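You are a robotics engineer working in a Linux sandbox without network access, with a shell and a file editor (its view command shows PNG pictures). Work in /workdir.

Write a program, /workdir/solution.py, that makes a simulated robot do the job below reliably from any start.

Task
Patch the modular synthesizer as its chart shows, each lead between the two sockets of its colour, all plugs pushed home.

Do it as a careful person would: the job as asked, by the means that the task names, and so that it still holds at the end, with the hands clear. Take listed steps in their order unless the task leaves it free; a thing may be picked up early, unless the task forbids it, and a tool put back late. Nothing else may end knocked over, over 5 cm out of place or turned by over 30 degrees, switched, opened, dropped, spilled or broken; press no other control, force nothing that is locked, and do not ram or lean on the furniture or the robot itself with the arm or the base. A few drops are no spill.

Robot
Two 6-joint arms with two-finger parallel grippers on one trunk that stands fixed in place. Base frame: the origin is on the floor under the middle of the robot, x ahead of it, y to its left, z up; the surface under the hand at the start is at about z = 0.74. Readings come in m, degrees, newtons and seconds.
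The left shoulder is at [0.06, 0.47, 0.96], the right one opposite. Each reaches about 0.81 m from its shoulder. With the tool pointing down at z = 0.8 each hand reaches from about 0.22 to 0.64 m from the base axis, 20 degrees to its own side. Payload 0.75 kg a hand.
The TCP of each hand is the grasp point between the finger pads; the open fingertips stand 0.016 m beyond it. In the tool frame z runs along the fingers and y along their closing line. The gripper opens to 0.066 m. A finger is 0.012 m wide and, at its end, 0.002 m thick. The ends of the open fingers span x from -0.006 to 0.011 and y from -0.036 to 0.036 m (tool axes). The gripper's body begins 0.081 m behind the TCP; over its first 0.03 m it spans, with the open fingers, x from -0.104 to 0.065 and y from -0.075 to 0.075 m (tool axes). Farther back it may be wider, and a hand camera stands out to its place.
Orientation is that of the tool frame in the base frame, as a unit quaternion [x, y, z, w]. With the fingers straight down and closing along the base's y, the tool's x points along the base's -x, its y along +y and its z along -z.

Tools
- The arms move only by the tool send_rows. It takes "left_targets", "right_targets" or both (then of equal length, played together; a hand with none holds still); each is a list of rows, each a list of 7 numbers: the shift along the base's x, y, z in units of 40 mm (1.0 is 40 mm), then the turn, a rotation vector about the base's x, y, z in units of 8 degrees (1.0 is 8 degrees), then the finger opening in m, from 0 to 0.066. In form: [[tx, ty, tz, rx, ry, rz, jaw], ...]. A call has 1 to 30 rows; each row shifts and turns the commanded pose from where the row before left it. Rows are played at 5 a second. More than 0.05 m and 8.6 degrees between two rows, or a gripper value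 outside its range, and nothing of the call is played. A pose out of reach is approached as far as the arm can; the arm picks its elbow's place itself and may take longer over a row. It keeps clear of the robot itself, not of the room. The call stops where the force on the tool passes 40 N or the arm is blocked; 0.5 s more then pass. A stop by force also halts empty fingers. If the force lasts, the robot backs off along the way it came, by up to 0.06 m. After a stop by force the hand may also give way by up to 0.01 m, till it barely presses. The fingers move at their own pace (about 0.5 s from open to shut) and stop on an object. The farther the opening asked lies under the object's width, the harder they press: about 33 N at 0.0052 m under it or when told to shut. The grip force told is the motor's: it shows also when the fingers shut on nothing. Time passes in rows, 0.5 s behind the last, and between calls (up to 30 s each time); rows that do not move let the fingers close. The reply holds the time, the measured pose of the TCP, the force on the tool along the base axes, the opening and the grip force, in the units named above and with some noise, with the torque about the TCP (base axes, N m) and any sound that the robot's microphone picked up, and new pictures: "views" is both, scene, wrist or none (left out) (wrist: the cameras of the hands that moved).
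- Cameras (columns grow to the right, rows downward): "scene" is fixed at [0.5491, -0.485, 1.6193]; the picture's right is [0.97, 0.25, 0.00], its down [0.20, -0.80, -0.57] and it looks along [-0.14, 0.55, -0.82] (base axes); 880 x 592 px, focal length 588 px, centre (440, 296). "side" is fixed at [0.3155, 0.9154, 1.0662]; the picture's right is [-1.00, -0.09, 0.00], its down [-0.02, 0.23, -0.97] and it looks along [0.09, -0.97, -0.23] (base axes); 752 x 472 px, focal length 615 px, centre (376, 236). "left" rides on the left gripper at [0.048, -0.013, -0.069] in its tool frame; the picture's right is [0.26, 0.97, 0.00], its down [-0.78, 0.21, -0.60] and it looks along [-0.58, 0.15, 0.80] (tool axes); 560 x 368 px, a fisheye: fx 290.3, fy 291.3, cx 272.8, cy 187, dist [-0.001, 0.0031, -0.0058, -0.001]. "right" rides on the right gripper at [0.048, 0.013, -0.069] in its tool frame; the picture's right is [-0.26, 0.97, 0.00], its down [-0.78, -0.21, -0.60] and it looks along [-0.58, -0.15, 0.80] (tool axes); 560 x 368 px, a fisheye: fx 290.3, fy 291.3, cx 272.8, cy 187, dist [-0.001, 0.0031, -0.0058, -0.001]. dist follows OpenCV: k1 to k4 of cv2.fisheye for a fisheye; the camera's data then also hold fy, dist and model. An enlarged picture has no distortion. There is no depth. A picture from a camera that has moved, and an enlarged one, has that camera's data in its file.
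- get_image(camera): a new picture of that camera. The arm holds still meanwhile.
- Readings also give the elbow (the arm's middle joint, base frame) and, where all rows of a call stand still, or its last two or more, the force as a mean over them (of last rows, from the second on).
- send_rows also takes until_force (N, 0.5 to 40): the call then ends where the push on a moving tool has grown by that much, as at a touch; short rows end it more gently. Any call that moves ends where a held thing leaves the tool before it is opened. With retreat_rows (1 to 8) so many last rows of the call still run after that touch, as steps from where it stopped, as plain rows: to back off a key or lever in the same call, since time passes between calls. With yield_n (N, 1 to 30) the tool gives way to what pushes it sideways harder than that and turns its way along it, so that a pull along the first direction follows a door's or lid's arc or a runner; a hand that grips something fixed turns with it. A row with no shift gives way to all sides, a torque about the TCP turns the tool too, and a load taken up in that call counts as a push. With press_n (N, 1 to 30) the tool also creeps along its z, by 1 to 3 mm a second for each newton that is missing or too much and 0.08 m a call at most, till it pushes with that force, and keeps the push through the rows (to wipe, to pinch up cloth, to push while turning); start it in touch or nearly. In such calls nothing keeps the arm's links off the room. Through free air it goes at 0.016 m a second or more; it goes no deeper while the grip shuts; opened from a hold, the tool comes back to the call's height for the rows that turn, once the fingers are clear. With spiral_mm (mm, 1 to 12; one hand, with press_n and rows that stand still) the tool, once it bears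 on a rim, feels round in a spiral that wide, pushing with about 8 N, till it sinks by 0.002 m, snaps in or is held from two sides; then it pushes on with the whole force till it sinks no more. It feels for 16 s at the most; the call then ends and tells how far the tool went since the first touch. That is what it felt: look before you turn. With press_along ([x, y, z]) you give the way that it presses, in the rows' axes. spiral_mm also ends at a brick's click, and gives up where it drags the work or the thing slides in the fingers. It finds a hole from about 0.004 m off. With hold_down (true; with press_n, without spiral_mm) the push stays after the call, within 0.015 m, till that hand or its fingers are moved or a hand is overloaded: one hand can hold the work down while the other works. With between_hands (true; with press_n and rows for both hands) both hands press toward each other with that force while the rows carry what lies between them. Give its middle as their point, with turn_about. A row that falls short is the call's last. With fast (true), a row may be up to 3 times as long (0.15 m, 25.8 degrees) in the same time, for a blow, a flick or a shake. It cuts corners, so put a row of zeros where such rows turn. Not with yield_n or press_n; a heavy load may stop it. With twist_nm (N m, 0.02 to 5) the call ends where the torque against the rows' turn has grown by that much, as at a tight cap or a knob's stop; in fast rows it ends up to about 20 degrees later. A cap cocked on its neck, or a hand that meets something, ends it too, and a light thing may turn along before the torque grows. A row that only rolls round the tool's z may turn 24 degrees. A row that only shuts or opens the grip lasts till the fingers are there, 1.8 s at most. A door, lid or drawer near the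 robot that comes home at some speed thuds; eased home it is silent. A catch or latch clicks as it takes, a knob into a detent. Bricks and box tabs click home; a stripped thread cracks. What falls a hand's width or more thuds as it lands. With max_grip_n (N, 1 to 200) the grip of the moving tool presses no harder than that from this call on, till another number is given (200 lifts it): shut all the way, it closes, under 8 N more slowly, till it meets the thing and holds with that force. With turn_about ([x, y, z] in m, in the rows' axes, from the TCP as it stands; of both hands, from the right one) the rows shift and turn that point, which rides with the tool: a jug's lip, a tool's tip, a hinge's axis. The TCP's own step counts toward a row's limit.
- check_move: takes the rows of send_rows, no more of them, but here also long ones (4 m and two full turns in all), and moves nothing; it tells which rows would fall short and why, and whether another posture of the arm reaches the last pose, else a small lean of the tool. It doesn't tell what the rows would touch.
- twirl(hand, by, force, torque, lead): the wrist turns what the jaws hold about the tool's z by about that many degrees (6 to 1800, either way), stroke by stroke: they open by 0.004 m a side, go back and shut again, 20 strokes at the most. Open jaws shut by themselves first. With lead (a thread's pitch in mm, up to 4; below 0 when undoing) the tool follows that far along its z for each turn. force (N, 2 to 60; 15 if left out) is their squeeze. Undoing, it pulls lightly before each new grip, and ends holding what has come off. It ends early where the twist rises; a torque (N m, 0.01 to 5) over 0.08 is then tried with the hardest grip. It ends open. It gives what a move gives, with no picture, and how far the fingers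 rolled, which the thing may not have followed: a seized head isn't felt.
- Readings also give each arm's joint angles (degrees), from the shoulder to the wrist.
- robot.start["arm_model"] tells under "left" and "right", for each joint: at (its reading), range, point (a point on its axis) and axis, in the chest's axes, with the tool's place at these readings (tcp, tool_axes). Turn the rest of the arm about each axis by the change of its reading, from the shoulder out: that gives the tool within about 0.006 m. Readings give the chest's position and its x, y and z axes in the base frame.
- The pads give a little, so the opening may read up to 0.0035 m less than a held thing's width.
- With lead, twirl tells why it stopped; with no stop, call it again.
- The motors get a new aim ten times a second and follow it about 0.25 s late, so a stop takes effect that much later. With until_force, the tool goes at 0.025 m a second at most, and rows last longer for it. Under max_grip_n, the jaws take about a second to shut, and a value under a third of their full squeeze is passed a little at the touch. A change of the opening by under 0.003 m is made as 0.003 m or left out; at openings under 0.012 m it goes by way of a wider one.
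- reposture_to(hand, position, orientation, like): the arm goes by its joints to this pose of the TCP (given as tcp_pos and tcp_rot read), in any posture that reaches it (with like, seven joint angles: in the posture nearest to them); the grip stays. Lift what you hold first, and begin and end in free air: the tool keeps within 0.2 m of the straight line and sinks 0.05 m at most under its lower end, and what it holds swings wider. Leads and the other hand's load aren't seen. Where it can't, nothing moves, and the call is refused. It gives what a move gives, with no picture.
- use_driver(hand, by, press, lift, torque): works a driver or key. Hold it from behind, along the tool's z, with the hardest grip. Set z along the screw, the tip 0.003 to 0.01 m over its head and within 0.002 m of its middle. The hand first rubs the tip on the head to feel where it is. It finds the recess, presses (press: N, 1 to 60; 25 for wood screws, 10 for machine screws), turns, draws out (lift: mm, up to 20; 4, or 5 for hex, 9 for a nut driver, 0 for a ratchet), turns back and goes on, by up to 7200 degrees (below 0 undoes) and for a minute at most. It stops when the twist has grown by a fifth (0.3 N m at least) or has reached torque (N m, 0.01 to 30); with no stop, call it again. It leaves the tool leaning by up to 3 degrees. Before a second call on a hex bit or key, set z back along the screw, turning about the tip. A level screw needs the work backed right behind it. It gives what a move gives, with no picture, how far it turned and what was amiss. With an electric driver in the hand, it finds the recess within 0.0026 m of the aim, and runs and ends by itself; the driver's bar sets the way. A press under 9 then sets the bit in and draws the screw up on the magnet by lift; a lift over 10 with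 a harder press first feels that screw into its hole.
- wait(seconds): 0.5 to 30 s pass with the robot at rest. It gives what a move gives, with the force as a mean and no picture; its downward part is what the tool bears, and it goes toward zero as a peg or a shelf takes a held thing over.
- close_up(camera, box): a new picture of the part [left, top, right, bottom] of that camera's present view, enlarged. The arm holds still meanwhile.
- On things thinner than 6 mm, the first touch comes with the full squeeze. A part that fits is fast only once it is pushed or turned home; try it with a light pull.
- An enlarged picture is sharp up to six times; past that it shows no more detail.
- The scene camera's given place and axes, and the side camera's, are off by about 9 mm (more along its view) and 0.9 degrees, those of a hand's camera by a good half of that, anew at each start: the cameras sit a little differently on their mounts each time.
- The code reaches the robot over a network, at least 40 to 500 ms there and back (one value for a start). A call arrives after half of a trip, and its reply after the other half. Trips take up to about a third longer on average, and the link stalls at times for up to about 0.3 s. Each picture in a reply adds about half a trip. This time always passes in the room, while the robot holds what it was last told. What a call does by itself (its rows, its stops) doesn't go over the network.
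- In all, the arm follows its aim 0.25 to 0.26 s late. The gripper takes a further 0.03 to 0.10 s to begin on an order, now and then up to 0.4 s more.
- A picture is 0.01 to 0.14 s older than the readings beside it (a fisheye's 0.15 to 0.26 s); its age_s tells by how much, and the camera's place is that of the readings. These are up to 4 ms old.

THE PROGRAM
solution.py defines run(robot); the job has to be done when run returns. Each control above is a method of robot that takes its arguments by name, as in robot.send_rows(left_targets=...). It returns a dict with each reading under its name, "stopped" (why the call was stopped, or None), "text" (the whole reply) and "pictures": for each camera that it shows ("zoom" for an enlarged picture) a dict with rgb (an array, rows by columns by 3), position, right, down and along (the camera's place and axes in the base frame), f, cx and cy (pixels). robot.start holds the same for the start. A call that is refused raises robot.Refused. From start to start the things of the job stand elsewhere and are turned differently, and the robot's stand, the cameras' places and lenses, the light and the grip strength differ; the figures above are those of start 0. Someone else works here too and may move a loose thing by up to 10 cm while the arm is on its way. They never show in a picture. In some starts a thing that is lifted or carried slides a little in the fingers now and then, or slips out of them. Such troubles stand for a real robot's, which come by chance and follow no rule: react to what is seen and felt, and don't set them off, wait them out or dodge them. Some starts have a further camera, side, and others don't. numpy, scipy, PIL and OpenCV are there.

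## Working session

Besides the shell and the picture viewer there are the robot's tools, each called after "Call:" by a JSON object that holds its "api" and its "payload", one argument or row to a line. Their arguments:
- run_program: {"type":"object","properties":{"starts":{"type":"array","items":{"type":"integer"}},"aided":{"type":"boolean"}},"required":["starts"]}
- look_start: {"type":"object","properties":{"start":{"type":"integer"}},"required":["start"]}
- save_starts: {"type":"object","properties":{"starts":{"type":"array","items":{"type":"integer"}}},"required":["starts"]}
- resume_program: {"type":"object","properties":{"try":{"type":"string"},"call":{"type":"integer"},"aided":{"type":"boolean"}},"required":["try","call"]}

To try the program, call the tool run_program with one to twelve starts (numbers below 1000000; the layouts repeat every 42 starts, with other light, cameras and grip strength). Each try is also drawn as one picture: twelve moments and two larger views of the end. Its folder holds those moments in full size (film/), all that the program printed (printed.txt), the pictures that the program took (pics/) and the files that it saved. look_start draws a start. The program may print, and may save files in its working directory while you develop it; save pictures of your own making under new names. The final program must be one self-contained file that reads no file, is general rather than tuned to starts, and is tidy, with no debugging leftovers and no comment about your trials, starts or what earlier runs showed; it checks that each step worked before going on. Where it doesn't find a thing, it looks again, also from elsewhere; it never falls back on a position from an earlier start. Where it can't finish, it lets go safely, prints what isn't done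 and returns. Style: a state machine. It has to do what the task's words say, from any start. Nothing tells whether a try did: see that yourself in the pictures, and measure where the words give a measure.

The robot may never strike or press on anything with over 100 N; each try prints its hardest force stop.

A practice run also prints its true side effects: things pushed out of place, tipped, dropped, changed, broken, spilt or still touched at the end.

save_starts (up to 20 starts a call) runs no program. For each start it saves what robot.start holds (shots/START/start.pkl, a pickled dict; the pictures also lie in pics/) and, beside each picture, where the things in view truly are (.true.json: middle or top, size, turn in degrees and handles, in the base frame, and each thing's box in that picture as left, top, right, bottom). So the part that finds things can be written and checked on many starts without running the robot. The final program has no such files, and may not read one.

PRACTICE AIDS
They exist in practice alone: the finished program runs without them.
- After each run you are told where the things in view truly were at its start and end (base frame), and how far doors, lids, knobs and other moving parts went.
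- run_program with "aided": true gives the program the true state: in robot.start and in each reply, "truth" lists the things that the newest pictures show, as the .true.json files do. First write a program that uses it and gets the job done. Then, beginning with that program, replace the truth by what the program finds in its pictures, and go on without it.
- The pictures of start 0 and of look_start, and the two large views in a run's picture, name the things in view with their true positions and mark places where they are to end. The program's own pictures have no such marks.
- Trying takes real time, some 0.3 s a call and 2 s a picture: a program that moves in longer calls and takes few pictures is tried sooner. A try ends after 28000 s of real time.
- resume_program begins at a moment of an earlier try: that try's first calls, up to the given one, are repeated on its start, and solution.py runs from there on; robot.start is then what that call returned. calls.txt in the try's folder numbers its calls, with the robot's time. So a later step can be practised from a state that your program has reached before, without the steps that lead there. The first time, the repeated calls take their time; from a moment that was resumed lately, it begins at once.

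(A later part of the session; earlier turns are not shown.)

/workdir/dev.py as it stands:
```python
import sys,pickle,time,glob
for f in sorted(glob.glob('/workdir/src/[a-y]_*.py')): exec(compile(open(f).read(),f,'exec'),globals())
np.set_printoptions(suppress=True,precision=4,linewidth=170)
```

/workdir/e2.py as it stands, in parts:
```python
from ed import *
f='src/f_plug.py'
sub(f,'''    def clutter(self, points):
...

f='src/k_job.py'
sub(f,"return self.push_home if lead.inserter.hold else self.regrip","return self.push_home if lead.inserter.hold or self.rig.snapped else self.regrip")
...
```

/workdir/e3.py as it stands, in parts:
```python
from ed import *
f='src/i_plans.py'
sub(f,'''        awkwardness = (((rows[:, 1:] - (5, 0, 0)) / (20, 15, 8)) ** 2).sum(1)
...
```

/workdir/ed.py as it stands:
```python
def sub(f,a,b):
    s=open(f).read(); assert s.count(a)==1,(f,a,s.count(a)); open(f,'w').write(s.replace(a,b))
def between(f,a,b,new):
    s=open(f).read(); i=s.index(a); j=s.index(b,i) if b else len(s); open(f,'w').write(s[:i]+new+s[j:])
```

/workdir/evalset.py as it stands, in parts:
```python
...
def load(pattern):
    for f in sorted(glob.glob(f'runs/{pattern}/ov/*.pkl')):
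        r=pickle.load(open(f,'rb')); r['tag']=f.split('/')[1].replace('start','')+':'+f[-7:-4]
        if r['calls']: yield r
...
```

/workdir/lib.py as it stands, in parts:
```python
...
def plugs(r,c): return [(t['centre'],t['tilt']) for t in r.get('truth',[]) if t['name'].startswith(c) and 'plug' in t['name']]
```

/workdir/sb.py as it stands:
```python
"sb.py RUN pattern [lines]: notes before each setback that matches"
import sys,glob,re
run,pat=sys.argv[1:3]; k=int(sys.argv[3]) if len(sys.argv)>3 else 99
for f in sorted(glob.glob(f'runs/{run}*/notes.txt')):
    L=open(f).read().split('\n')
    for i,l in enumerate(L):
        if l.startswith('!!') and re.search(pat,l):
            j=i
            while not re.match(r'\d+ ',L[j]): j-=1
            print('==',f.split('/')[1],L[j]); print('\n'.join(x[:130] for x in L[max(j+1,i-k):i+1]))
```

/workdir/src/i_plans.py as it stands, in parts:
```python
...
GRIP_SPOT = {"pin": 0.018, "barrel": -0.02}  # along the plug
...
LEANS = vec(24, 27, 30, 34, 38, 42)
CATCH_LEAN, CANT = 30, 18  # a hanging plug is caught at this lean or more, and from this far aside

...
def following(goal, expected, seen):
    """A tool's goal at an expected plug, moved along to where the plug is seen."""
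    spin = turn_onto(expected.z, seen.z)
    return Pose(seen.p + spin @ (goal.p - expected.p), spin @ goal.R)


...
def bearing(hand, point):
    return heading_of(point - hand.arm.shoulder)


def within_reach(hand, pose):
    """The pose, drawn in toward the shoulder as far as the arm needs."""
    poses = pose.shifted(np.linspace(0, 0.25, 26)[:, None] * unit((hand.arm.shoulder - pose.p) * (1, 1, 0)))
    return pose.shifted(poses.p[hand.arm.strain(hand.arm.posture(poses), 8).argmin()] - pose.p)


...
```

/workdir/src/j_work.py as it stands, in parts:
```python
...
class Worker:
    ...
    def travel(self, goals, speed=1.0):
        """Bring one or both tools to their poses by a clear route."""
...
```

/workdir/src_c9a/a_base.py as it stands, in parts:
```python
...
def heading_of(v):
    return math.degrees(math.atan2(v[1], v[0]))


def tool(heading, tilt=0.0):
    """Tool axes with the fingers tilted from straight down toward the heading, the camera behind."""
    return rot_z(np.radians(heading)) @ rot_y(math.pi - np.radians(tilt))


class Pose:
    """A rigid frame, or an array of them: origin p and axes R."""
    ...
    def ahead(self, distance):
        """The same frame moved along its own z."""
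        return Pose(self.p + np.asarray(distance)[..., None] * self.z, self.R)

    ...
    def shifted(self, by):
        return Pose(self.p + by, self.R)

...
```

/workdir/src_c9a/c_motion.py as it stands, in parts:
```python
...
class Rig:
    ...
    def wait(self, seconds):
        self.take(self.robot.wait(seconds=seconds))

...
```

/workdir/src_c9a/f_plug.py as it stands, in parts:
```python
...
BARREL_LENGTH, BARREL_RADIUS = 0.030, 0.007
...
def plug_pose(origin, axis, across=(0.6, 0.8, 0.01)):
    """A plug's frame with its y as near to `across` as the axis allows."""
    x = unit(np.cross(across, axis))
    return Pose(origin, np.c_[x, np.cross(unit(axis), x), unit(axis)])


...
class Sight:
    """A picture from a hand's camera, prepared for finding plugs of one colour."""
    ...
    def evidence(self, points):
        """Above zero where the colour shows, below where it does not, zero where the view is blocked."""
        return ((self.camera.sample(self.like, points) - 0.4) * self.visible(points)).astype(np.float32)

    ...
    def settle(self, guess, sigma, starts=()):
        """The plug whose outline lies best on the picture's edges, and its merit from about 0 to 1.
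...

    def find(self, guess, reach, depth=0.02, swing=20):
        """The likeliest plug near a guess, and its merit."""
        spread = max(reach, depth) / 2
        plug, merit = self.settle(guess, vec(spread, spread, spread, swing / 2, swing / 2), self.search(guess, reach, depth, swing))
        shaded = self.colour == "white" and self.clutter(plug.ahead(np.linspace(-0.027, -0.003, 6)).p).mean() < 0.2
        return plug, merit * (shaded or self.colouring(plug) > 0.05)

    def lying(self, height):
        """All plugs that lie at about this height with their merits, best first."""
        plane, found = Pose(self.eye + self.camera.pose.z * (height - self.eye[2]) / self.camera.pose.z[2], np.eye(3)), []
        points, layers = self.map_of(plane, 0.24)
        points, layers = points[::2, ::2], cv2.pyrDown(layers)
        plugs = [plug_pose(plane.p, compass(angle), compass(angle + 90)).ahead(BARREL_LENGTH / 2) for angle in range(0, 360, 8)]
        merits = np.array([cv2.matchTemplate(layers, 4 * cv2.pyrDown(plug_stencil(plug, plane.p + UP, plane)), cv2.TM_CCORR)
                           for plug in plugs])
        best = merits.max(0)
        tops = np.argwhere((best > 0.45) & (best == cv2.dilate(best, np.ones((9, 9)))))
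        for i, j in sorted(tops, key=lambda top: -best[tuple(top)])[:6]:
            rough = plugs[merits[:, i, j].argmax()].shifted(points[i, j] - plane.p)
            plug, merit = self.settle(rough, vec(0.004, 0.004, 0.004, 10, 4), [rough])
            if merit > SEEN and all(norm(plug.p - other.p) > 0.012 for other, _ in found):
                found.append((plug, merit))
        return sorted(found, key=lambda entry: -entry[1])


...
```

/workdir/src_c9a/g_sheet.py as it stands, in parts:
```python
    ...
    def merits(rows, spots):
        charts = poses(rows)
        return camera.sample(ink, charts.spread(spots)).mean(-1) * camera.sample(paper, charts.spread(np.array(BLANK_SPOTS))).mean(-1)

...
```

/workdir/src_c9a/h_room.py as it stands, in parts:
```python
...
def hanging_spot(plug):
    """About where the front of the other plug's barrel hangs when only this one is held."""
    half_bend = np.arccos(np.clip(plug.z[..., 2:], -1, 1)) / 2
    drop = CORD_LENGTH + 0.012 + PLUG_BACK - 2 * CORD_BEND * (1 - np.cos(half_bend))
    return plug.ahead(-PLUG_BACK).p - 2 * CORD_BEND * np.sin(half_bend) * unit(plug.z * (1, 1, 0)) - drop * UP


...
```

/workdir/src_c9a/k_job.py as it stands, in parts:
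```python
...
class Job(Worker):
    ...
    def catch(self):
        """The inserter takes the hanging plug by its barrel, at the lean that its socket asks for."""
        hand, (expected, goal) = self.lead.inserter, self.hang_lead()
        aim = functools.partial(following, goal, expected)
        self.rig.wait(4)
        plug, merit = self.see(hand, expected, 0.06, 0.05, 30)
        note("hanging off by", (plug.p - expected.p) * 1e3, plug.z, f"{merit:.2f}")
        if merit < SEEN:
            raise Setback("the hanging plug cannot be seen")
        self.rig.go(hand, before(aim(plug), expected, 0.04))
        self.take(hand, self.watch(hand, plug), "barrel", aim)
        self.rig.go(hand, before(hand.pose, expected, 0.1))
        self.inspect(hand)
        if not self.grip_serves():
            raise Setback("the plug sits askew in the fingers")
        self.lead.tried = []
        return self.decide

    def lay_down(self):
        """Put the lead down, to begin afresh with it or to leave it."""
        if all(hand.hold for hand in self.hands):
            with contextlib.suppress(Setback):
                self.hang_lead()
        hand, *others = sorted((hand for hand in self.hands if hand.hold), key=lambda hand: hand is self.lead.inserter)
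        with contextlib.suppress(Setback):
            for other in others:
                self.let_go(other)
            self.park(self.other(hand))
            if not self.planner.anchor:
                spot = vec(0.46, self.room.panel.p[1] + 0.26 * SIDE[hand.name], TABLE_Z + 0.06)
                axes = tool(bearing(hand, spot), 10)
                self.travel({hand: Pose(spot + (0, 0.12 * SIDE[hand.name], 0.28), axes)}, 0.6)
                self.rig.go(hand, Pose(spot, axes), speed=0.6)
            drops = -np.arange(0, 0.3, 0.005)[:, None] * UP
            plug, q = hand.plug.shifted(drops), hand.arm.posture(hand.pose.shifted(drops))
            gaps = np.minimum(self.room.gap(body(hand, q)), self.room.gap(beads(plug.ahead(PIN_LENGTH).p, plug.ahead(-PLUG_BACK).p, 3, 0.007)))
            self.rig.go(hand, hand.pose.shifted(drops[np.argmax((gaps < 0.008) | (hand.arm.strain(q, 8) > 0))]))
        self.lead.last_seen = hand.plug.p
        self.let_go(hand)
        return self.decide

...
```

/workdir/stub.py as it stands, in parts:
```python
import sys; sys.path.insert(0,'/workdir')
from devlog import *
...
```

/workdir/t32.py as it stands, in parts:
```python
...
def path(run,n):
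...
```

View /workdir/v/m.png

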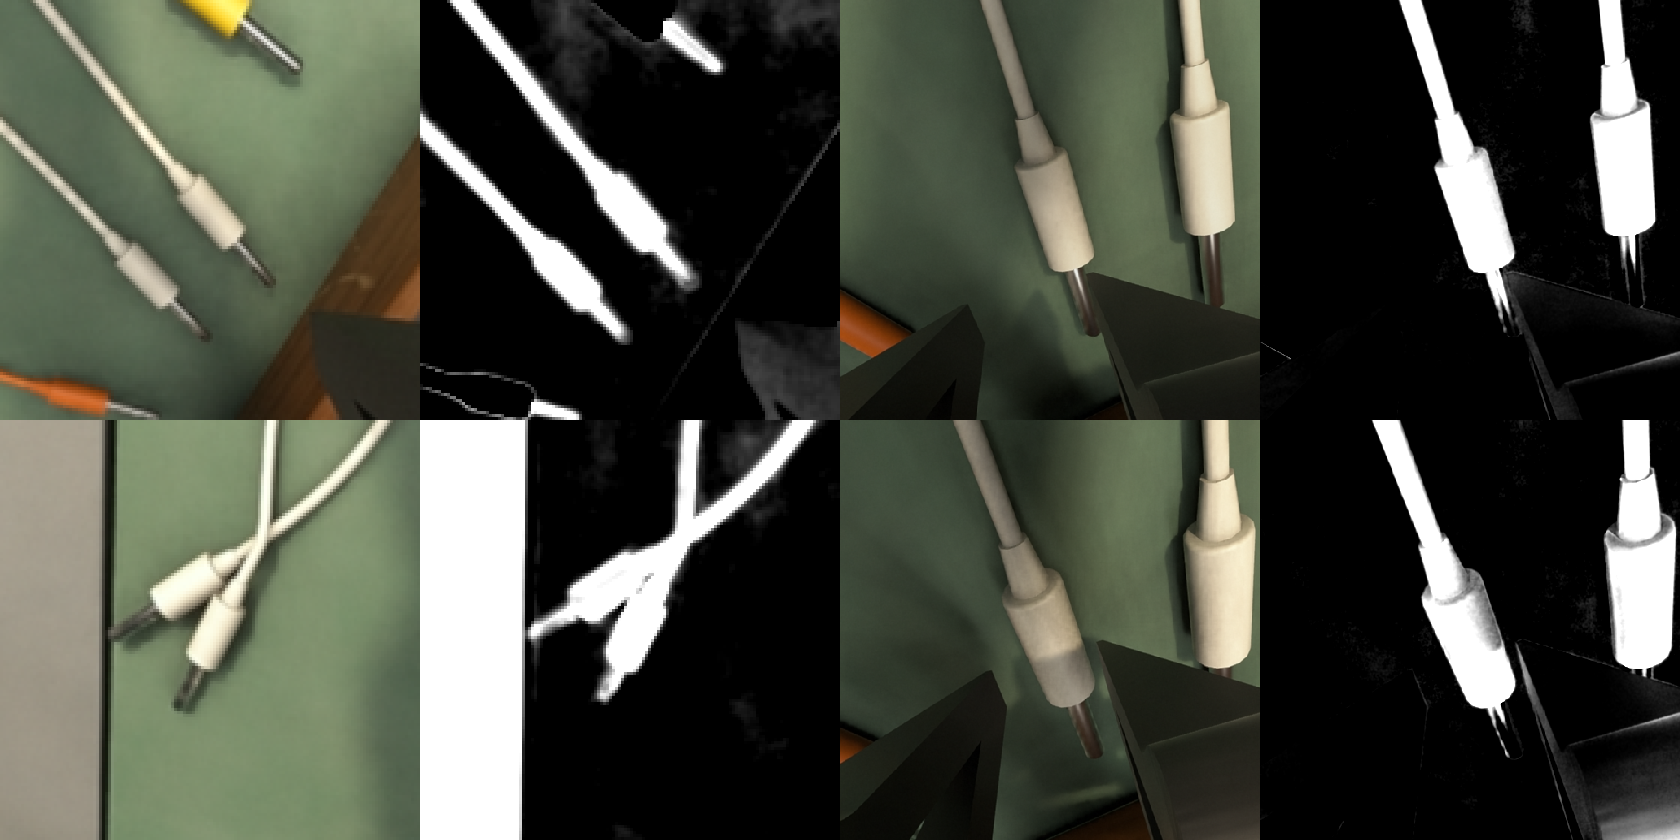

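```bash
cd /workdir && cat > e4.py <<'E'
from ed import *
f='src/f_plug.py'
sub(f,'''            rough = plugs[merits[:, i, j].argmax()].shifted(points[i, j] - plane.p)
            plug, merit = self.settle(rough, vec(0.004, 0.004, 0.004, 10, 4), [rough])
''','''            axis = plugs[merits[:, i, j].argmax()].z
            roughs = [plug_pose(points[i, j], way * axis, np.cross(UP, axis)).ahead(BARREL_LENGTH / 2) for way in (1, -1)]
            plug, merit = max((self.settle(rough, vec(0.004, 0.004, 0.004, 10, 4), [rough]) for rough in roughs),
                              key=lambda fit: fit[1] + 0.3 * self.cord_behind(fit[0]))
''')
sub(f,'''    def find(self, guess''','''    def cord_behind(self, plug):
        """From -1 to 1, how much more the colour shows behind a plug than beyond the tip of its pin."""
        behind, beyond = (self.evidence(plug.ahead(np.linspace(*span, 6)).p).mean() for span in ((-0.06, -0.04), (0.034, 0.046)))
        return behind - beyond

    def find(self, guess''')
f='src/i_plans.py'
sub(f,"CATCH_LEAN, CANT = 30, 18 ","CATCH_LEAN, CANT = 30, 15.5 ")
f='src/k_job.py'
sub(f,'''        aim = functools.partial(following, goal, expected)
        self.rig.wait(4)
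''','''
        def aim(seen):
            """The hand keeps its cant to the upright cord, however the plug itself tilts to the side."""
            across, spot = expected.R[:, 1], GRIP_SPOT["barrel"]
            return following(goal, expected, plug_pose(seen.ahead(spot).p, seen.z - (seen.z @ across) * across).ahead(-spot))

        self.rig.wait(4)
''')
between(f,"                spot = vec(0.46,","            drops =",'''                spot = vec(0.4, self.room.panel.p[1] + 0.26 * SIDE[hand.name], TABLE_Z + 0.06)
                high = Pose(spot + 0.28 * UP, tool(bearing(hand, spot), 10))
                beyond = (spot - hanging_spot(high @ hand.held)) * (1, 1, 0) + (0.1, 0, 0)
                self.travel({hand: within_reach(hand, high.shifted(beyond))}, 0.6)
                self.rig.go(hand, Pose(spot, high.R), speed=0.6)
''')
E
python3 e4.py; cat > t56.py <<'E'
from dbg import *
class Refused(Exception): pass
import sys
for f in sorted(glob.glob('runs/028*/ov/*.pkl')+glob.glob('runs/032*/ov/*.pkl')):
    if os.path.getsize(f)<10: continue
    r=pickle.load(open(f,'rb'))
    if r['colour']=='white' and r['calls'] and r['calls'][0][0]=='lying':
        s=Sight(r['cam'],r['hand'],'white'); old=r['calls'][0][3]; new=s.lying(*r['calls'][0][1])
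        sh=lambda L:' '.join(f'({p.p[0]*1e3:.0f},{p.p[1]*1e3:.0f} {heading_of(p.z):.0f} {m:.2f})' for p,m in L[:3])
        if old or new: print(f[5:16],r['n'],sh(old),'->',sh(new))
E
sed -i 's/^import sys$/import sys,os/' t56.py; python3 t56.py
```

```text
028_start16 122 (490,-192 89 0.65) (530,-221 -91 0.56) -> (490,-193 88 0.65) (530,-192 91 0.58)
028_start16 123 (530,-192 88 0.64) (489,-192 88 0.63) -> (530,-192 88 0.64) (489,-192 88 0.62)
028_start2/ 9 (446,-286 90 0.69) (486,-285 90 0.63) (482,-327 -99 0.48) -> (446,-286 90 0.69) (486,-285 90 0.63) (482,-327 -99 0.48)
028_start2/ 58 (444,-286 93 0.66) (486,-285 90 0.60) -> (444,-286 93 0.67) (486,-285 90 0.60)
028_start4/ 9 (940,221 70 0.52) -> (940,221 70 0.52)
028_start4/ 96 (541,-152 -81 0.55) (502,-159 -82 0.51) -> (497,-129 98 0.57) (537,-123 98 0.53)
028_start4/ 97 (535,-125 100 0.69) (494,-132 101 0.65) -> (535,-125 100 0.69) (494,-132 101 0.66)
028_start6/ 10 (410,-307 94 0.57) (450,-308 95 0.55) -> (410,-307 94 0.57) (450,-308 95 0.57)
028_start6/ 11 (453,-309 85 0.63) (410,-307 90 0.58) -> (453,-309 85 0.63) (410,-307 90 0.58)
028_start7/ 61 (426,-198 97 0.60) (470,-221 -82 0.53) (588,41 -98 0.47) -> (426,-198 97 0.60) (466,-192 98 0.55) (588,41 -98 0.48)
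028_start8/ 12 (400,-304 91 0.66) (442,-330 -87 0.56) -> (400,-304 91 0.66) (438,-302 99 0.61)
032_start10 12 (468,-299 -91 0.62) (428,-299 -91 0.60) -> (468,-270 90 0.61) (428,-270 89 0.59)
032_start10 15 (424,-272 92 0.67) (466,-271 89 0.57) -> (424,-272 92 0.67) (466,-272 89 0.58)
032_start11 10 (398,-279 -109 0.50) -> (398,-279 -110 0.50)
032_start11 12 (446,-240 82 0.67) (405,-236 83 0.65) -> (446,-240 82 0.67) (405,-236 83 0.65)
032_start12 62 (879,157 -10 0.56) -> (879,157 -10 0.54)
032_start12 107 (425,-207 82 0.67) (466,-212 82 0.63) -> (425,-207 82 0.67) (466,-212 82 0.63)
032_start13 10 (396,-225 105 0.66) (436,-214 105 0.56) -> (396,-225 105 0.66) (436,-215 105 0.56)
032_start14 10 (461,-247 -69 0.60) (488,-204 110 0.58) -> (450,-219 110 0.60) (488,-204 110 0.57)
032_start14 11 (446,-218 113 0.61) (486,-202 109 0.58) -> (446,-218 113 0.62) (486,-202 109 0.59)
032_start15 51 (418,-225 84 0.81) (458,-229 85 0.70) -> (418,-225 84 0.81) (458,-229 85 0.71)
032_start17 181 (427,-238 112 0.68) (463,-222 113 0.63) -> (427,-238 112 0.68) (463,-222 112 0.63)
032_start18 24 (487,-341 107 0.63) (451,-347 99 0.60) -> (487,-341 107 0.63) (451,-347 99 0.60)
032_start18 25 (449,-350 102 0.68) (489,-343 102 0.67) -> (449,-350 102 0.72) (489,-343 102 0.67)
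032_start19 7 (429,43 -94 0.47) -> (429,43 -94 0.47)
032_start19 10 (369,-216 -92 0.54) (410,-217 -92 0.52) -> (370,-187 89 0.46)
032_start19 13 (369,-186 88 0.51) (410,-188 88 0.50) -> (369,-186 88 0.51) (410,-188 88 0.51)
032_start20 59 (399,-347 -82 0.59) (439,-339 -81 0.59) -> (394,-317 99 0.57) (431,-312 108 0.56)
032_start20 60 (391,-319 102 0.66) (433,-312 98 0.61) -> (391,-319 101 0.66) (432,-312 99 0.60)
032_start21 11 (354,-210 -111 0.69) (392,-224 -111 0.68) (383,-234 -121 0.49) -> (364,-183 70 0.73) (402,-196 71 0.66) (383,-234 -121 0.49)
032_start21 12 (350,-211 -110 0.65) (389,-225 -111 0.62) -> (361,-184 69 0.69) (399,-197 70 0.58)
032_start21 60 (389,-225 -110 0.65) (350,-211 -110 0.64) -> (361,-183 69 0.63) (399,-197 70 0.62) (382,-234 -119 0.45)
032_start21 203 (451,-354 161 0.78) (440,-361 135 0.64) -> (479,-364 -20 0.87) (461,-382 -44 0.69) (723,-6 59 0.47)
032_start21 225 (458,-245 51 0.73) -> (458,-245 51 0.73)
032_start9/ 11 (421,-277 65 0.73) (384,-259 65 0.73) (363,-294 -124 0.50) -> (384,-259 65 0.74) (421,-277 65 0.73) (363,-294 -124 0.51)
032_start9/ 13 (381,-258 67 0.70) (418,-275 68 0.67) -> (382,-259 64 0.67) (418,-275 68 0.67)
```

```bash
cd /workdir && python3 sb.py 032 'push_home: stopped' 2 | grep -v '^!!' | cut -c1-100 | head -60; python3 t46.py 032 | awk '{print $10}' | sort | uniq -c;  grep -h ' push ' runs/032*/notes.txt | awk '$NF==1{print $3}' | sort | uniq -c
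```

```text
== 032_start10 161 push_home white t=290 real=529
    62 push 17 [-2.0 1.6 1.2] 1
== 032_start12 265 push_home purple t=442 real=782
== 032_start12 431 push_home orange t=711 real=1343
== 032_start12 434 push_home orange t=714 real=1383
== 032_start13 621 push_home purple t=1136 real=2134
== 032_start14 267 push_home purple t=413 real=756
== 032_start15 192 push_home white t=372 real=639
== 032_start15 283 push_home pink t=535 real=907
== 032_start15 437 push_home orange t=793 real=1554
== 032_start15 741 push_home blue t=1332 real=2482
== 032_start17 671 push_home orange t=1012 real=2066
   268 push 17 [-0.0 0.6 8.0] 0
== 032_start19 482 push_home orange t=801 real=1589
   168 push 24 [-1.5 -0.2 -2.4] 0
   168 push 27 [-1.3 -0.3 -2.9] 0
== 032_start19 491 push_home orange t=821 real=1659
   169 push 21 [-1.8 0.4 -3.5] 0
   169 push 24 [-1.6 0.2 -3.6] 0
== 032_start21 718 push_home white t=1345 real=2386
      1 tilt0.0
      1 tilt0.1
      5 tilt0.2
     10 tilt0.3
     11 tilt0.4
     15 tilt0.5
     16 tilt0.6
     10 tilt0.7
     14 tilt0.8
     11 tilt0.9
     10 tilt1.0
     13 tilt1.1
     10 tilt1.2
      7 tilt1.3
      7 tilt1.4
      6 tilt1.5
      4 tilt1.6
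      2 tilt1.7
      4 tilt1.8
      4 tilt1.9
      1 tilt2.0
      3 tilt2.1
      3 tilt2.2
      3 tilt2.3
      1 tilt2.4
      1 tilt2.5
      1 tilt2.6
      2 tilt2.9
      1 tilt3.3
     47 17
     90 21
     14 24
      5 27
```

```bash
cd /workdir && wc -l src/*.py && cat solution.py
```

```text
   178 src/a_base.py
    48 src/b_arm.py
   199 src/c_motion.py
   101 src/e_sight.py
   220 src/f_plug.py
   129 src/g_panel.py
    46 src/g_sheet.py
   211 src/h_room.py
   286 src/i_plans.py
   188 src/j_work.py
   383 src/k_job.py
  1989 total
import sys; sys.path.insert(0,'/workdir')
from devlog import *
def run(robot): main(robot,peek=('push_home',),stop=lambda j,n:j.setbacks>11)
```

```bash
cd /workdir && cat src/a_base.py src/b_arm.py src/c_motion.py
```

```text
import contextlib
import functools
import itertools
import math

import cv2
import numpy as np
from scipy import ndimage
from scipy.optimize import least_squares
from scipy.spatial.transform import Rotation

HANDS = ("left", "right")
SIDE = {"left": 1, "right": -1}
OTHER = {"left": "right", "right": "left"}
UP = np.array([0.0, 0.0, 1.0])
CHANCE = np.random.default_rng(1)


def vec(*values):
    return np.array(values, float)


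def norm(v):
    return float(np.linalg.norm(v))


def length(v):
    return np.linalg.norm(v, axis=-1)


def over(x):
    return np.maximum(x, 0)


def ramp(x, low, high):
    return np.clip((x - low) / (high - low), 0, 1)


def unit(v):
    return v / np.maximum(np.linalg.norm(v, axis=-1, keepdims=True), 1e-12)


def turn(rotvec):
    return Rotation.from_rotvec(rotvec).as_matrix()


def rotvec_of(matrix):
    return Rotation.from_matrix(matrix).as_rotvec()


def rot_about(axis, angle):
    """Rotation matrices about one coordinate axis, for an angle or an array of angles."""
    i, j = (axis + 1) % 3, (axis + 2) % 3
    matrix = np.zeros(np.shape(angle) + (3, 3))
    matrix[..., axis, axis] = 1
    matrix[..., i, i] = matrix[..., j, j] = np.cos(angle)
    matrix[..., j, i] = np.sin(angle)
    matrix[..., i, j] = -matrix[..., j, i]
    return matrix


rot_x, rot_y, rot_z = (functools.partial(rot_about, axis) for axis in range(3))


def turn_onto(a, b):
    """The smallest rotation that takes direction a to direction b."""
    axis = np.cross(a, b)
    return turn(unit(axis) * math.atan2(norm(axis), a @ b))


def degrees_between(a, b):
    return math.degrees(math.atan2(norm(np.cross(a, b)), a @ b))


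def compass(heading):
    return vec(math.cos(math.radians(heading)), math.sin(math.radians(heading)), 0)


def heading_of(v):
    return math.degrees(math.atan2(v[1], v[0]))


def tool(heading, tilt=0.0):
    """Tool axes with the fingers tilted from straight down toward the heading, the camera behind."""
    return rot_z(np.radians(heading)) @ rot_y(math.pi - np.radians(tilt))


class Pose:
    """A rigid frame, or an array of them: origin p and axes R."""

    def __init__(self, p, R):
        self.p, self.R = np.array(p, float), np.array(R, float)

    def __matmul__(self, other):
        return Pose(self.p + (self.R @ other.p[..., None])[..., 0], self.R @ other.R)

    def __getitem__(self, index):
        return Pose(self.p[index], self.R[index])

    @property
    def z(self):
        return self.R[..., 2]

    def inverse(self):
        back = np.swapaxes(self.R, -1, -2)
        return Pose(-(back @ self.p[..., None])[..., 0], back)

    def ahead(self, distance):
        """The same frame moved along its own z."""
        return Pose(self.p + np.asarray(distance)[..., None] * self.z, self.R)

    def world(self, points):
        return np.asarray(points) @ self.R.T + self.p

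    def spread(self, points):
        """A list of points placed in each of an array of frames."""
        return points @ np.swapaxes(self.R, -1, -2) + self.p[..., None, :]

    def local(self, points):
        return (np.asarray(points) - self.p) @ self.R

    def shifted(self, by):
        return Pose(self.p + by, self.R)

    def toward(self, other, part):
        return Pose(self.p + part * (other.p - self.p), turn(part * rotvec_of(other.R @ self.R.T)) @ self.R)

    def gap(self, other):
        """Distance in m and angle in degrees to another pose."""
        return norm(other.p - self.p), math.degrees(norm(rotvec_of(other.R @ self.R.T)))


class Camera:
    """One picture with the geometry of the camera that took it."""

    def __init__(self, picture):
        u, _, vt = np.linalg.svd(np.array([picture["right"], picture["down"], picture["along"]], float).T)
        self.pose = Pose(picture["position"], u @ vt)
        self.focal = vec(picture["f"], picture.get("fy", picture["f"]))
        self.centre = vec(picture["cx"], picture["cy"])
        self.dist = picture["dist"] if picture.get("model") == "fisheye" else None
        self.rgb = np.ascontiguousarray(picture["rgb"])

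    def project(self, points):
        c = self.pose.local(points)
        if self.dist is None:
            scale = 1 / np.maximum(c[..., 2], 1e-4)
        else:
            radius = np.hypot(c[..., 0], c[..., 1]) + 1e-12
            angle = np.arctan2(radius, c[..., 2])
            scale = angle * np.polyval([*self.dist[::-1], 1], angle ** 2) / radius
        return c[..., :2] * scale[..., None] * self.focal + self.centre

    def rays(self, pixels):
        """View directions of the pixels of an undistorted picture."""
        xy = (np.asarray(pixels, float) - self.centre) / self.focal
        return unit(np.concatenate([xy, np.ones_like(xy[..., :1])], -1)) @ self.pose.R.T

    def sees(self, points, margin=2):
        uv = self.project(points)
        return np.all((uv > margin) & (uv < vec(*self.rgb.shape[1::-1]) - 1 - margin), -1)

    def sample(self, image, points):
        return pixels_at(image, self.project(points))


def pixels_at(image, uv):
    """Interpolated values of an image at any array of pixel positions, zero outside it."""
    flat = np.clip(uv.reshape(-1, 2), -9, 9999).astype(np.float32)
    padded = np.pad(flat, ((0, -len(flat) % 1024), (0, 0))).reshape(-1, 1024, 2)
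    values = cv2.remap(image, padded, None, cv2.INTER_LINEAR).reshape(-1, *image.shape[2:])
    return values[:len(flat)].reshape(*uv.shape[:-1], *image.shape[2:])


def plane_points(pose, half_x, half_y, step):
    xs = np.arange(-round(half_x / step), round(half_x / step) + 1) * step
    ys = np.arange(-round(half_y / step), round(half_y / step) + 1) * step
    return pose.p + xs[:, None, None] * pose.R[:, 0] + ys[None, :, None] * pose.R[:, 1]
class Arm:
    """Closed-form kinematics of one arm, for single postures or arrays of them."""

    UPPER, OFFSET, FORE, HAND = 0.3, 0.0595, 0.3, 0.2
    REAL_JOINTS = [0, 1, 3, 4, 5, 6]

    def __init__(self, start, name):
        model = start["arm_model"][name]
        self.shoulder = np.array(model["point"][1]) + start["chest position"]
        self.low, self.high = np.radians(model["range"])[self.REAL_JOINTS].T
        self.low[2], self.low[4] = math.radians(25), math.radians(8)  # elbow and wrist stay bent to one side
        self.sign = -SIDE[name]

    def links(self, q):
        """The elbow, the wrist and the tool's pose at these joint angles."""
        q = np.moveaxis(q, -1, 0)
        upper = rot_z(self.sign * q[0]) @ rot_y(q[1])
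        fore = upper @ rot_y(q[2])
        axes = fore @ rot_z(self.sign * q[3]) @ rot_y(q[4]) @ rot_z(self.sign * q[5])
        elbow = self.shoulder + upper @ vec(self.OFFSET, 0, self.UPPER)
        wrist = elbow + self.FORE * fore[..., 2]
        return elbow, wrist, Pose(wrist, axes).ahead(self.HAND)

    def forward(self, q):
        return self.links(q)[2]

    def posture(self, pose):
        """The joint angles for a pose. Out of reach, the elbow's angle goes on falling below its limit."""
        reach = pose.ahead(-self.HAND).p - self.shoulder
        upper, distance = math.hypot(self.UPPER, self.OFFSET), length(reach)
        swing = np.arctan2(reach[..., 1], reach[..., 0])
        crank = math.atan2(self.OFFSET, self.UPPER)
        bend = np.arccos(np.clip((distance ** 2 - upper ** 2 - self.FORE ** 2) / (2 * upper * self.FORE), -1, 1))
        lift = (np.arctan2(length(reach[..., :2]), reach[..., 2]) - crank
                - np.arctan2(self.FORE * np.sin(bend), upper + self.FORE * np.cos(bend)))
        W = np.swapaxes(rot_z(swing) @ rot_y(lift + bend + crank), -1, -2) @ pose.R
        return np.stack([self.sign * swing, lift, bend + crank - 10 * over(distance - upper - self.FORE),
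                         self.sign * np.arctan2(W[..., 1, 2], W[..., 0, 2]), np.arccos(np.clip(W[..., 2, 2], -1, 1)),
                         self.sign * np.arctan2(W[..., 2, 1], -W[..., 2, 0])], -1)

    def torques(self, q, point, force):
        """The joints' torques that put a force on a point that rides with the tool."""
        moved = self.forward(q + 1e-6 * np.eye(6)).spread(self.forward(q).local(point)[None])[:, 0]
        return (moved - point) @ force / 1e-6

    def strain(self, q, margin=14):
        """By how many degrees the joints come nearer to their limits than the margin."""
        return over(margin - np.degrees(np.minimum(q - self.low, self.high - q))).sum(-1)
OPEN = 0.066


class Setback(Exception):
    """A step did not work; the state machine looks again and recovers."""


class Hand:
    """One arm with its readings, the slack in its joints and the plug that it holds."""

    DEAD_BAND = np.radians([0.17, 0.76, 0.42, 0.18, 0.2, 0.2])
    BREAKAWAY = np.radians([0.09, 0.13, 0.14, 0.22, 0.25, 0.25])
    STIFFNESS = vec(65, 255, 385, 80, 130, 35)

    def __init__(self, start, name):
        self.name, self.arm = name, Arm(start, name)
        self.offsets, self.slack, self.lens_shift = np.zeros(6), np.zeros(6), np.zeros(3)
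        self.gains = np.ones(3, np.float32)
        self.jaw = OPEN
        self.hold, self.held = None, None
        self.read(start)
        self.fisheye = Camera(start["pictures"][name])
        self.mount = self.pose.inverse() @ self.fisheye.pose

    def read(self, reply):
        self.width = reply[self.name + "_width"]
        self.force = np.array(reply[self.name + "_contact_force"])
        self.locate(Pose(reply[self.name + "_tcp_pos"], Rotation.from_quat(reply[self.name + "_tcp_rot"]).as_matrix()))

    def locate(self, told):
        """Take the tool's pose as the motors tell it, and correct it by the joints' offsets."""
        self.q = self.arm.posture(told) + self.offsets
        self.pose = self.arm.forward(self.q)

    @property
    def eye(self):
        return self.pose @ self.mount.shifted(self.lens_shift)

    @property
    def plug(self):
        return self.pose @ self.held

    def rows(self, path):
        """Rows that lead along the joint path; they cross each joint's dead band where it reverses."""
        slacks, slack = [self.slack], np.zeros(6)
        for change in np.diff([self.q, *path], axis=0):
            slack = np.clip(slack + change / self.BREAKAWAY, -1, 1)
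            slacks.append(slack)
        return self.steps(np.array([self.q, *path]) + np.array(slacks) * self.DEAD_BAND), slack

    def steps(self, aims):
        """Rows that take the motors' aim from each of these postures to the next."""
        poses = self.arm.forward(aims - self.offsets)
        turns = rotvec_of(poses.R[1:] @ np.swapaxes(poses.R[:-1], 1, 2))
        return np.c_[np.diff(poses.p, axis=0) / 0.04, np.degrees(turns) / 8, np.full(len(turns), self.jaw)]

    def still(self, count):
        return [[0] * 6 + [self.jaw]] * count

    def note_slack(self, before, goal, slack):
        """Work out where in its dead band each joint has come to rest."""
        moved = self.q - before
        left_over = slack + (goal - self.q) / self.DEAD_BAND
        if np.abs(moved).max() > math.radians(8):
            self.slack = slack
        else:
            trust = np.where(np.abs(moved) > self.BREAKAWAY, 0.55, 0.2)
            self.slack = left_over + trust * (np.clip(moved / self.BREAKAWAY, -1, 1) - left_over)


def eased(count):
    """Parts of a way for so many rows, with a gentle start and end."""
    t = np.arange(1, count + 1) / count
    return t if count < 4 else t - 0.8 * np.sin(math.tau * t) / math.tau


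def straight(hand, goals):
    """The joint route on which the tool goes straight to each of the goals in turn."""
    poses = [hand.pose]
    for goal in goals:
        distance, angle = poses[-1].gap(goal)
        poses += [poses[-1].toward(goal, part) for part in np.linspace(0, 1, 2 + int(max(distance / 0.015, angle / 4)))[1:]]
    route = np.array([hand.arm.posture(pose) for pose in poses])
    strain = hand.arm.strain(route, margin=3)
    if strain.max() > strain[0] + 0.5 or np.abs(np.diff(route, axis=0)).max() > 0.8:
        raise Setback(f"the {hand.name} hand cannot reach its aim")
    return route


class Rig:
    """Both arms and their cameras."""

    def __init__(self, robot):
        self.robot = robot
        self.hands = [Hand(robot.start, name) for name in HANDS]
        self.scene = Camera(robot.start["pictures"]["scene"])
        self.snapped = False  # whether a plug was heard to snap home

    def listen(self, reply):
        self.snapped |= "snap" in str(reply.get("heard"))

    def take(self, reply):
        """Take in the readings of a reply."""
        self.listen(reply)
        for hand in self.hands:
            hand.read(reply)
        for hand in self.hands:
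            if hand.hold and hand.width < 0.0025:
                hand.hold = None
                raise Setback(f"the plug slipped out of the {hand.name} hand")

    def send(self, rows):
        """Play rows for one or both hands."""
        reply = self.robot.send_rows(**{hand.name + "_targets": targets for hand, targets in rows.items()})
        if reply["stopped"]:
            for hand in rows:
                hand.slack = np.zeros(6)
        self.take(reply)
        if reply["stopped"]:
            raise Setback(reply["stopped"])

    def wait(self, seconds):
        self.take(self.robot.wait(seconds=seconds))

    def play(self, paths):
        """Go along joint paths of equal length, and let the arms come to rest."""
        plans = {hand: (hand.q, *hand.rows(path)) for hand, path in paths.items()}
        longest = np.max([np.maximum(length(rows[:, :3]) / 1.24, length(rows[:, 3:6]) / 1.07)
                          for _, rows, _ in plans.values()], axis=0)
        pieces = np.ceil(longest + 1e-9).astype(int)
        targets = {}
        for hand, (_, rows, _) in plans.items():
            rows[:, :6] /= pieces[:, None]
            targets[hand] = np.repeat(rows, pieces, axis=0).tolist() + hand.still(2)
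        for first in range(0, pieces.sum() + 2, 30):
            self.send({hand: rows[first:first + 30] for hand, rows in targets.items()})
        for hand, (before, _, slack) in plans.items():
            hand.note_slack(before, paths[hand][-1], slack)

    def follow(self, routes, speed=1.0):
        """Go along joint routes together, at an eased pace."""
        marks = {}
        for hand, route in routes.items():
            poses = hand.arm.forward(route)
            gaps = np.array([poses[i].gap(poses[i + 1]) for i in range(len(route) - 1)]) / (0.024, 4.4)
            swings = np.degrees(np.abs(np.diff(route, axis=0)).max(1)) / 7
            marks[hand] = np.r_[0, np.cumsum(np.maximum(gaps.max(1), swings) + 1e-6)] / speed
        total = math.ceil(max(mark[-1] for mark in marks.values()))
        legs = math.ceil(total / 26)
        for leg in range(legs):
            parts = (leg + eased(math.ceil(total / legs))) / legs
            self.play({hand: np.array([np.interp(parts * marks[hand][-1], marks[hand], joint) for joint in route.T]).T
                       for hand, route in routes.items()})

    def go(self, hand, *goals, speed=1.0):
        """Move one tool straight to each pose in turn."""
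        self.follow({hand: straight(hand, goals)}, speed)

    def grip(self, hand, opening, rows=1):
        hand.jaw = opening
        self.send({hand: hand.still(rows)})

    def push_down(self, hand, pose, force):
        """Push the held plug down from a pose, with a sway so that it does not jam.

        Each joint aims beyond the pose by what the force bends it.
        """
        torques = hand.arm.torques(hand.q, hand.plug.p, -force * UP)
        sway = 0.005 * np.sin(np.linspace(0, math.tau, 13))[:, None] * unit((pose.p - hand.arm.shoulder) * (1, 1, 0))
        aims = hand.arm.posture(pose.shifted(sway)) + torques / hand.STIFFNESS + 0.8 * np.clip(2 * torques, -1, 1) * hand.DEAD_BAND
        onset = np.linspace(hand.q + hand.slack * hand.DEAD_BAND, aims[0], 3, endpoint=False)
        self.send({hand: hand.steps(np.vstack([onset, aims])).tolist() + hand.still(2)})
        hand.slack = (aims[-1] - hand.q) / hand.DEAD_BAND

    def overview(self, point, radius):
        """An enlarged picture from the scene camera of what lies within a radius of a point."""
        size = vec(*self.scene.rgb.shape[1::-1])
        middle, half = np.clip(self.scene.project(point), 0, size), self.scene.focal[0] * radius / norm(point - self.scene.pose.p)
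        return self.close_up("scene", [*np.maximum(middle - half, 0), *np.minimum(middle + half, size)])

    def close_up(self, camera, box):
        reply = self.robot.close_up(camera=camera, box=[int(edge) for edge in box])
        self.listen(reply)
        return Camera(reply["pictures"]["zoom"])

    def picture(self, hand, box):
        """An enlarged picture of a part of the hand's view, with the camera at its corrected place."""
        camera = self.close_up(hand.name, box)
        hand.locate(camera.pose @ hand.mount.inverse())
        camera.pose = hand.eye
        return camera

    def look(self, hand, point, radius):
        """An enlarged picture of what lies within a radius of a point."""
        hand.fisheye.pose = hand.eye
        height, width = hand.fisheye.rgb.shape[:2]
        half = np.clip(hand.fisheye.focal[0] * math.atan2(radius, norm(point - hand.eye.p)), 45, 200)
        u, v = np.clip(hand.fisheye.project(point), 10, (width - 10, height - 10))
        return self.picture(hand, [max(u - half, 0), max(v - half, 0), min(u + half, width), min(v + half, height)])
```

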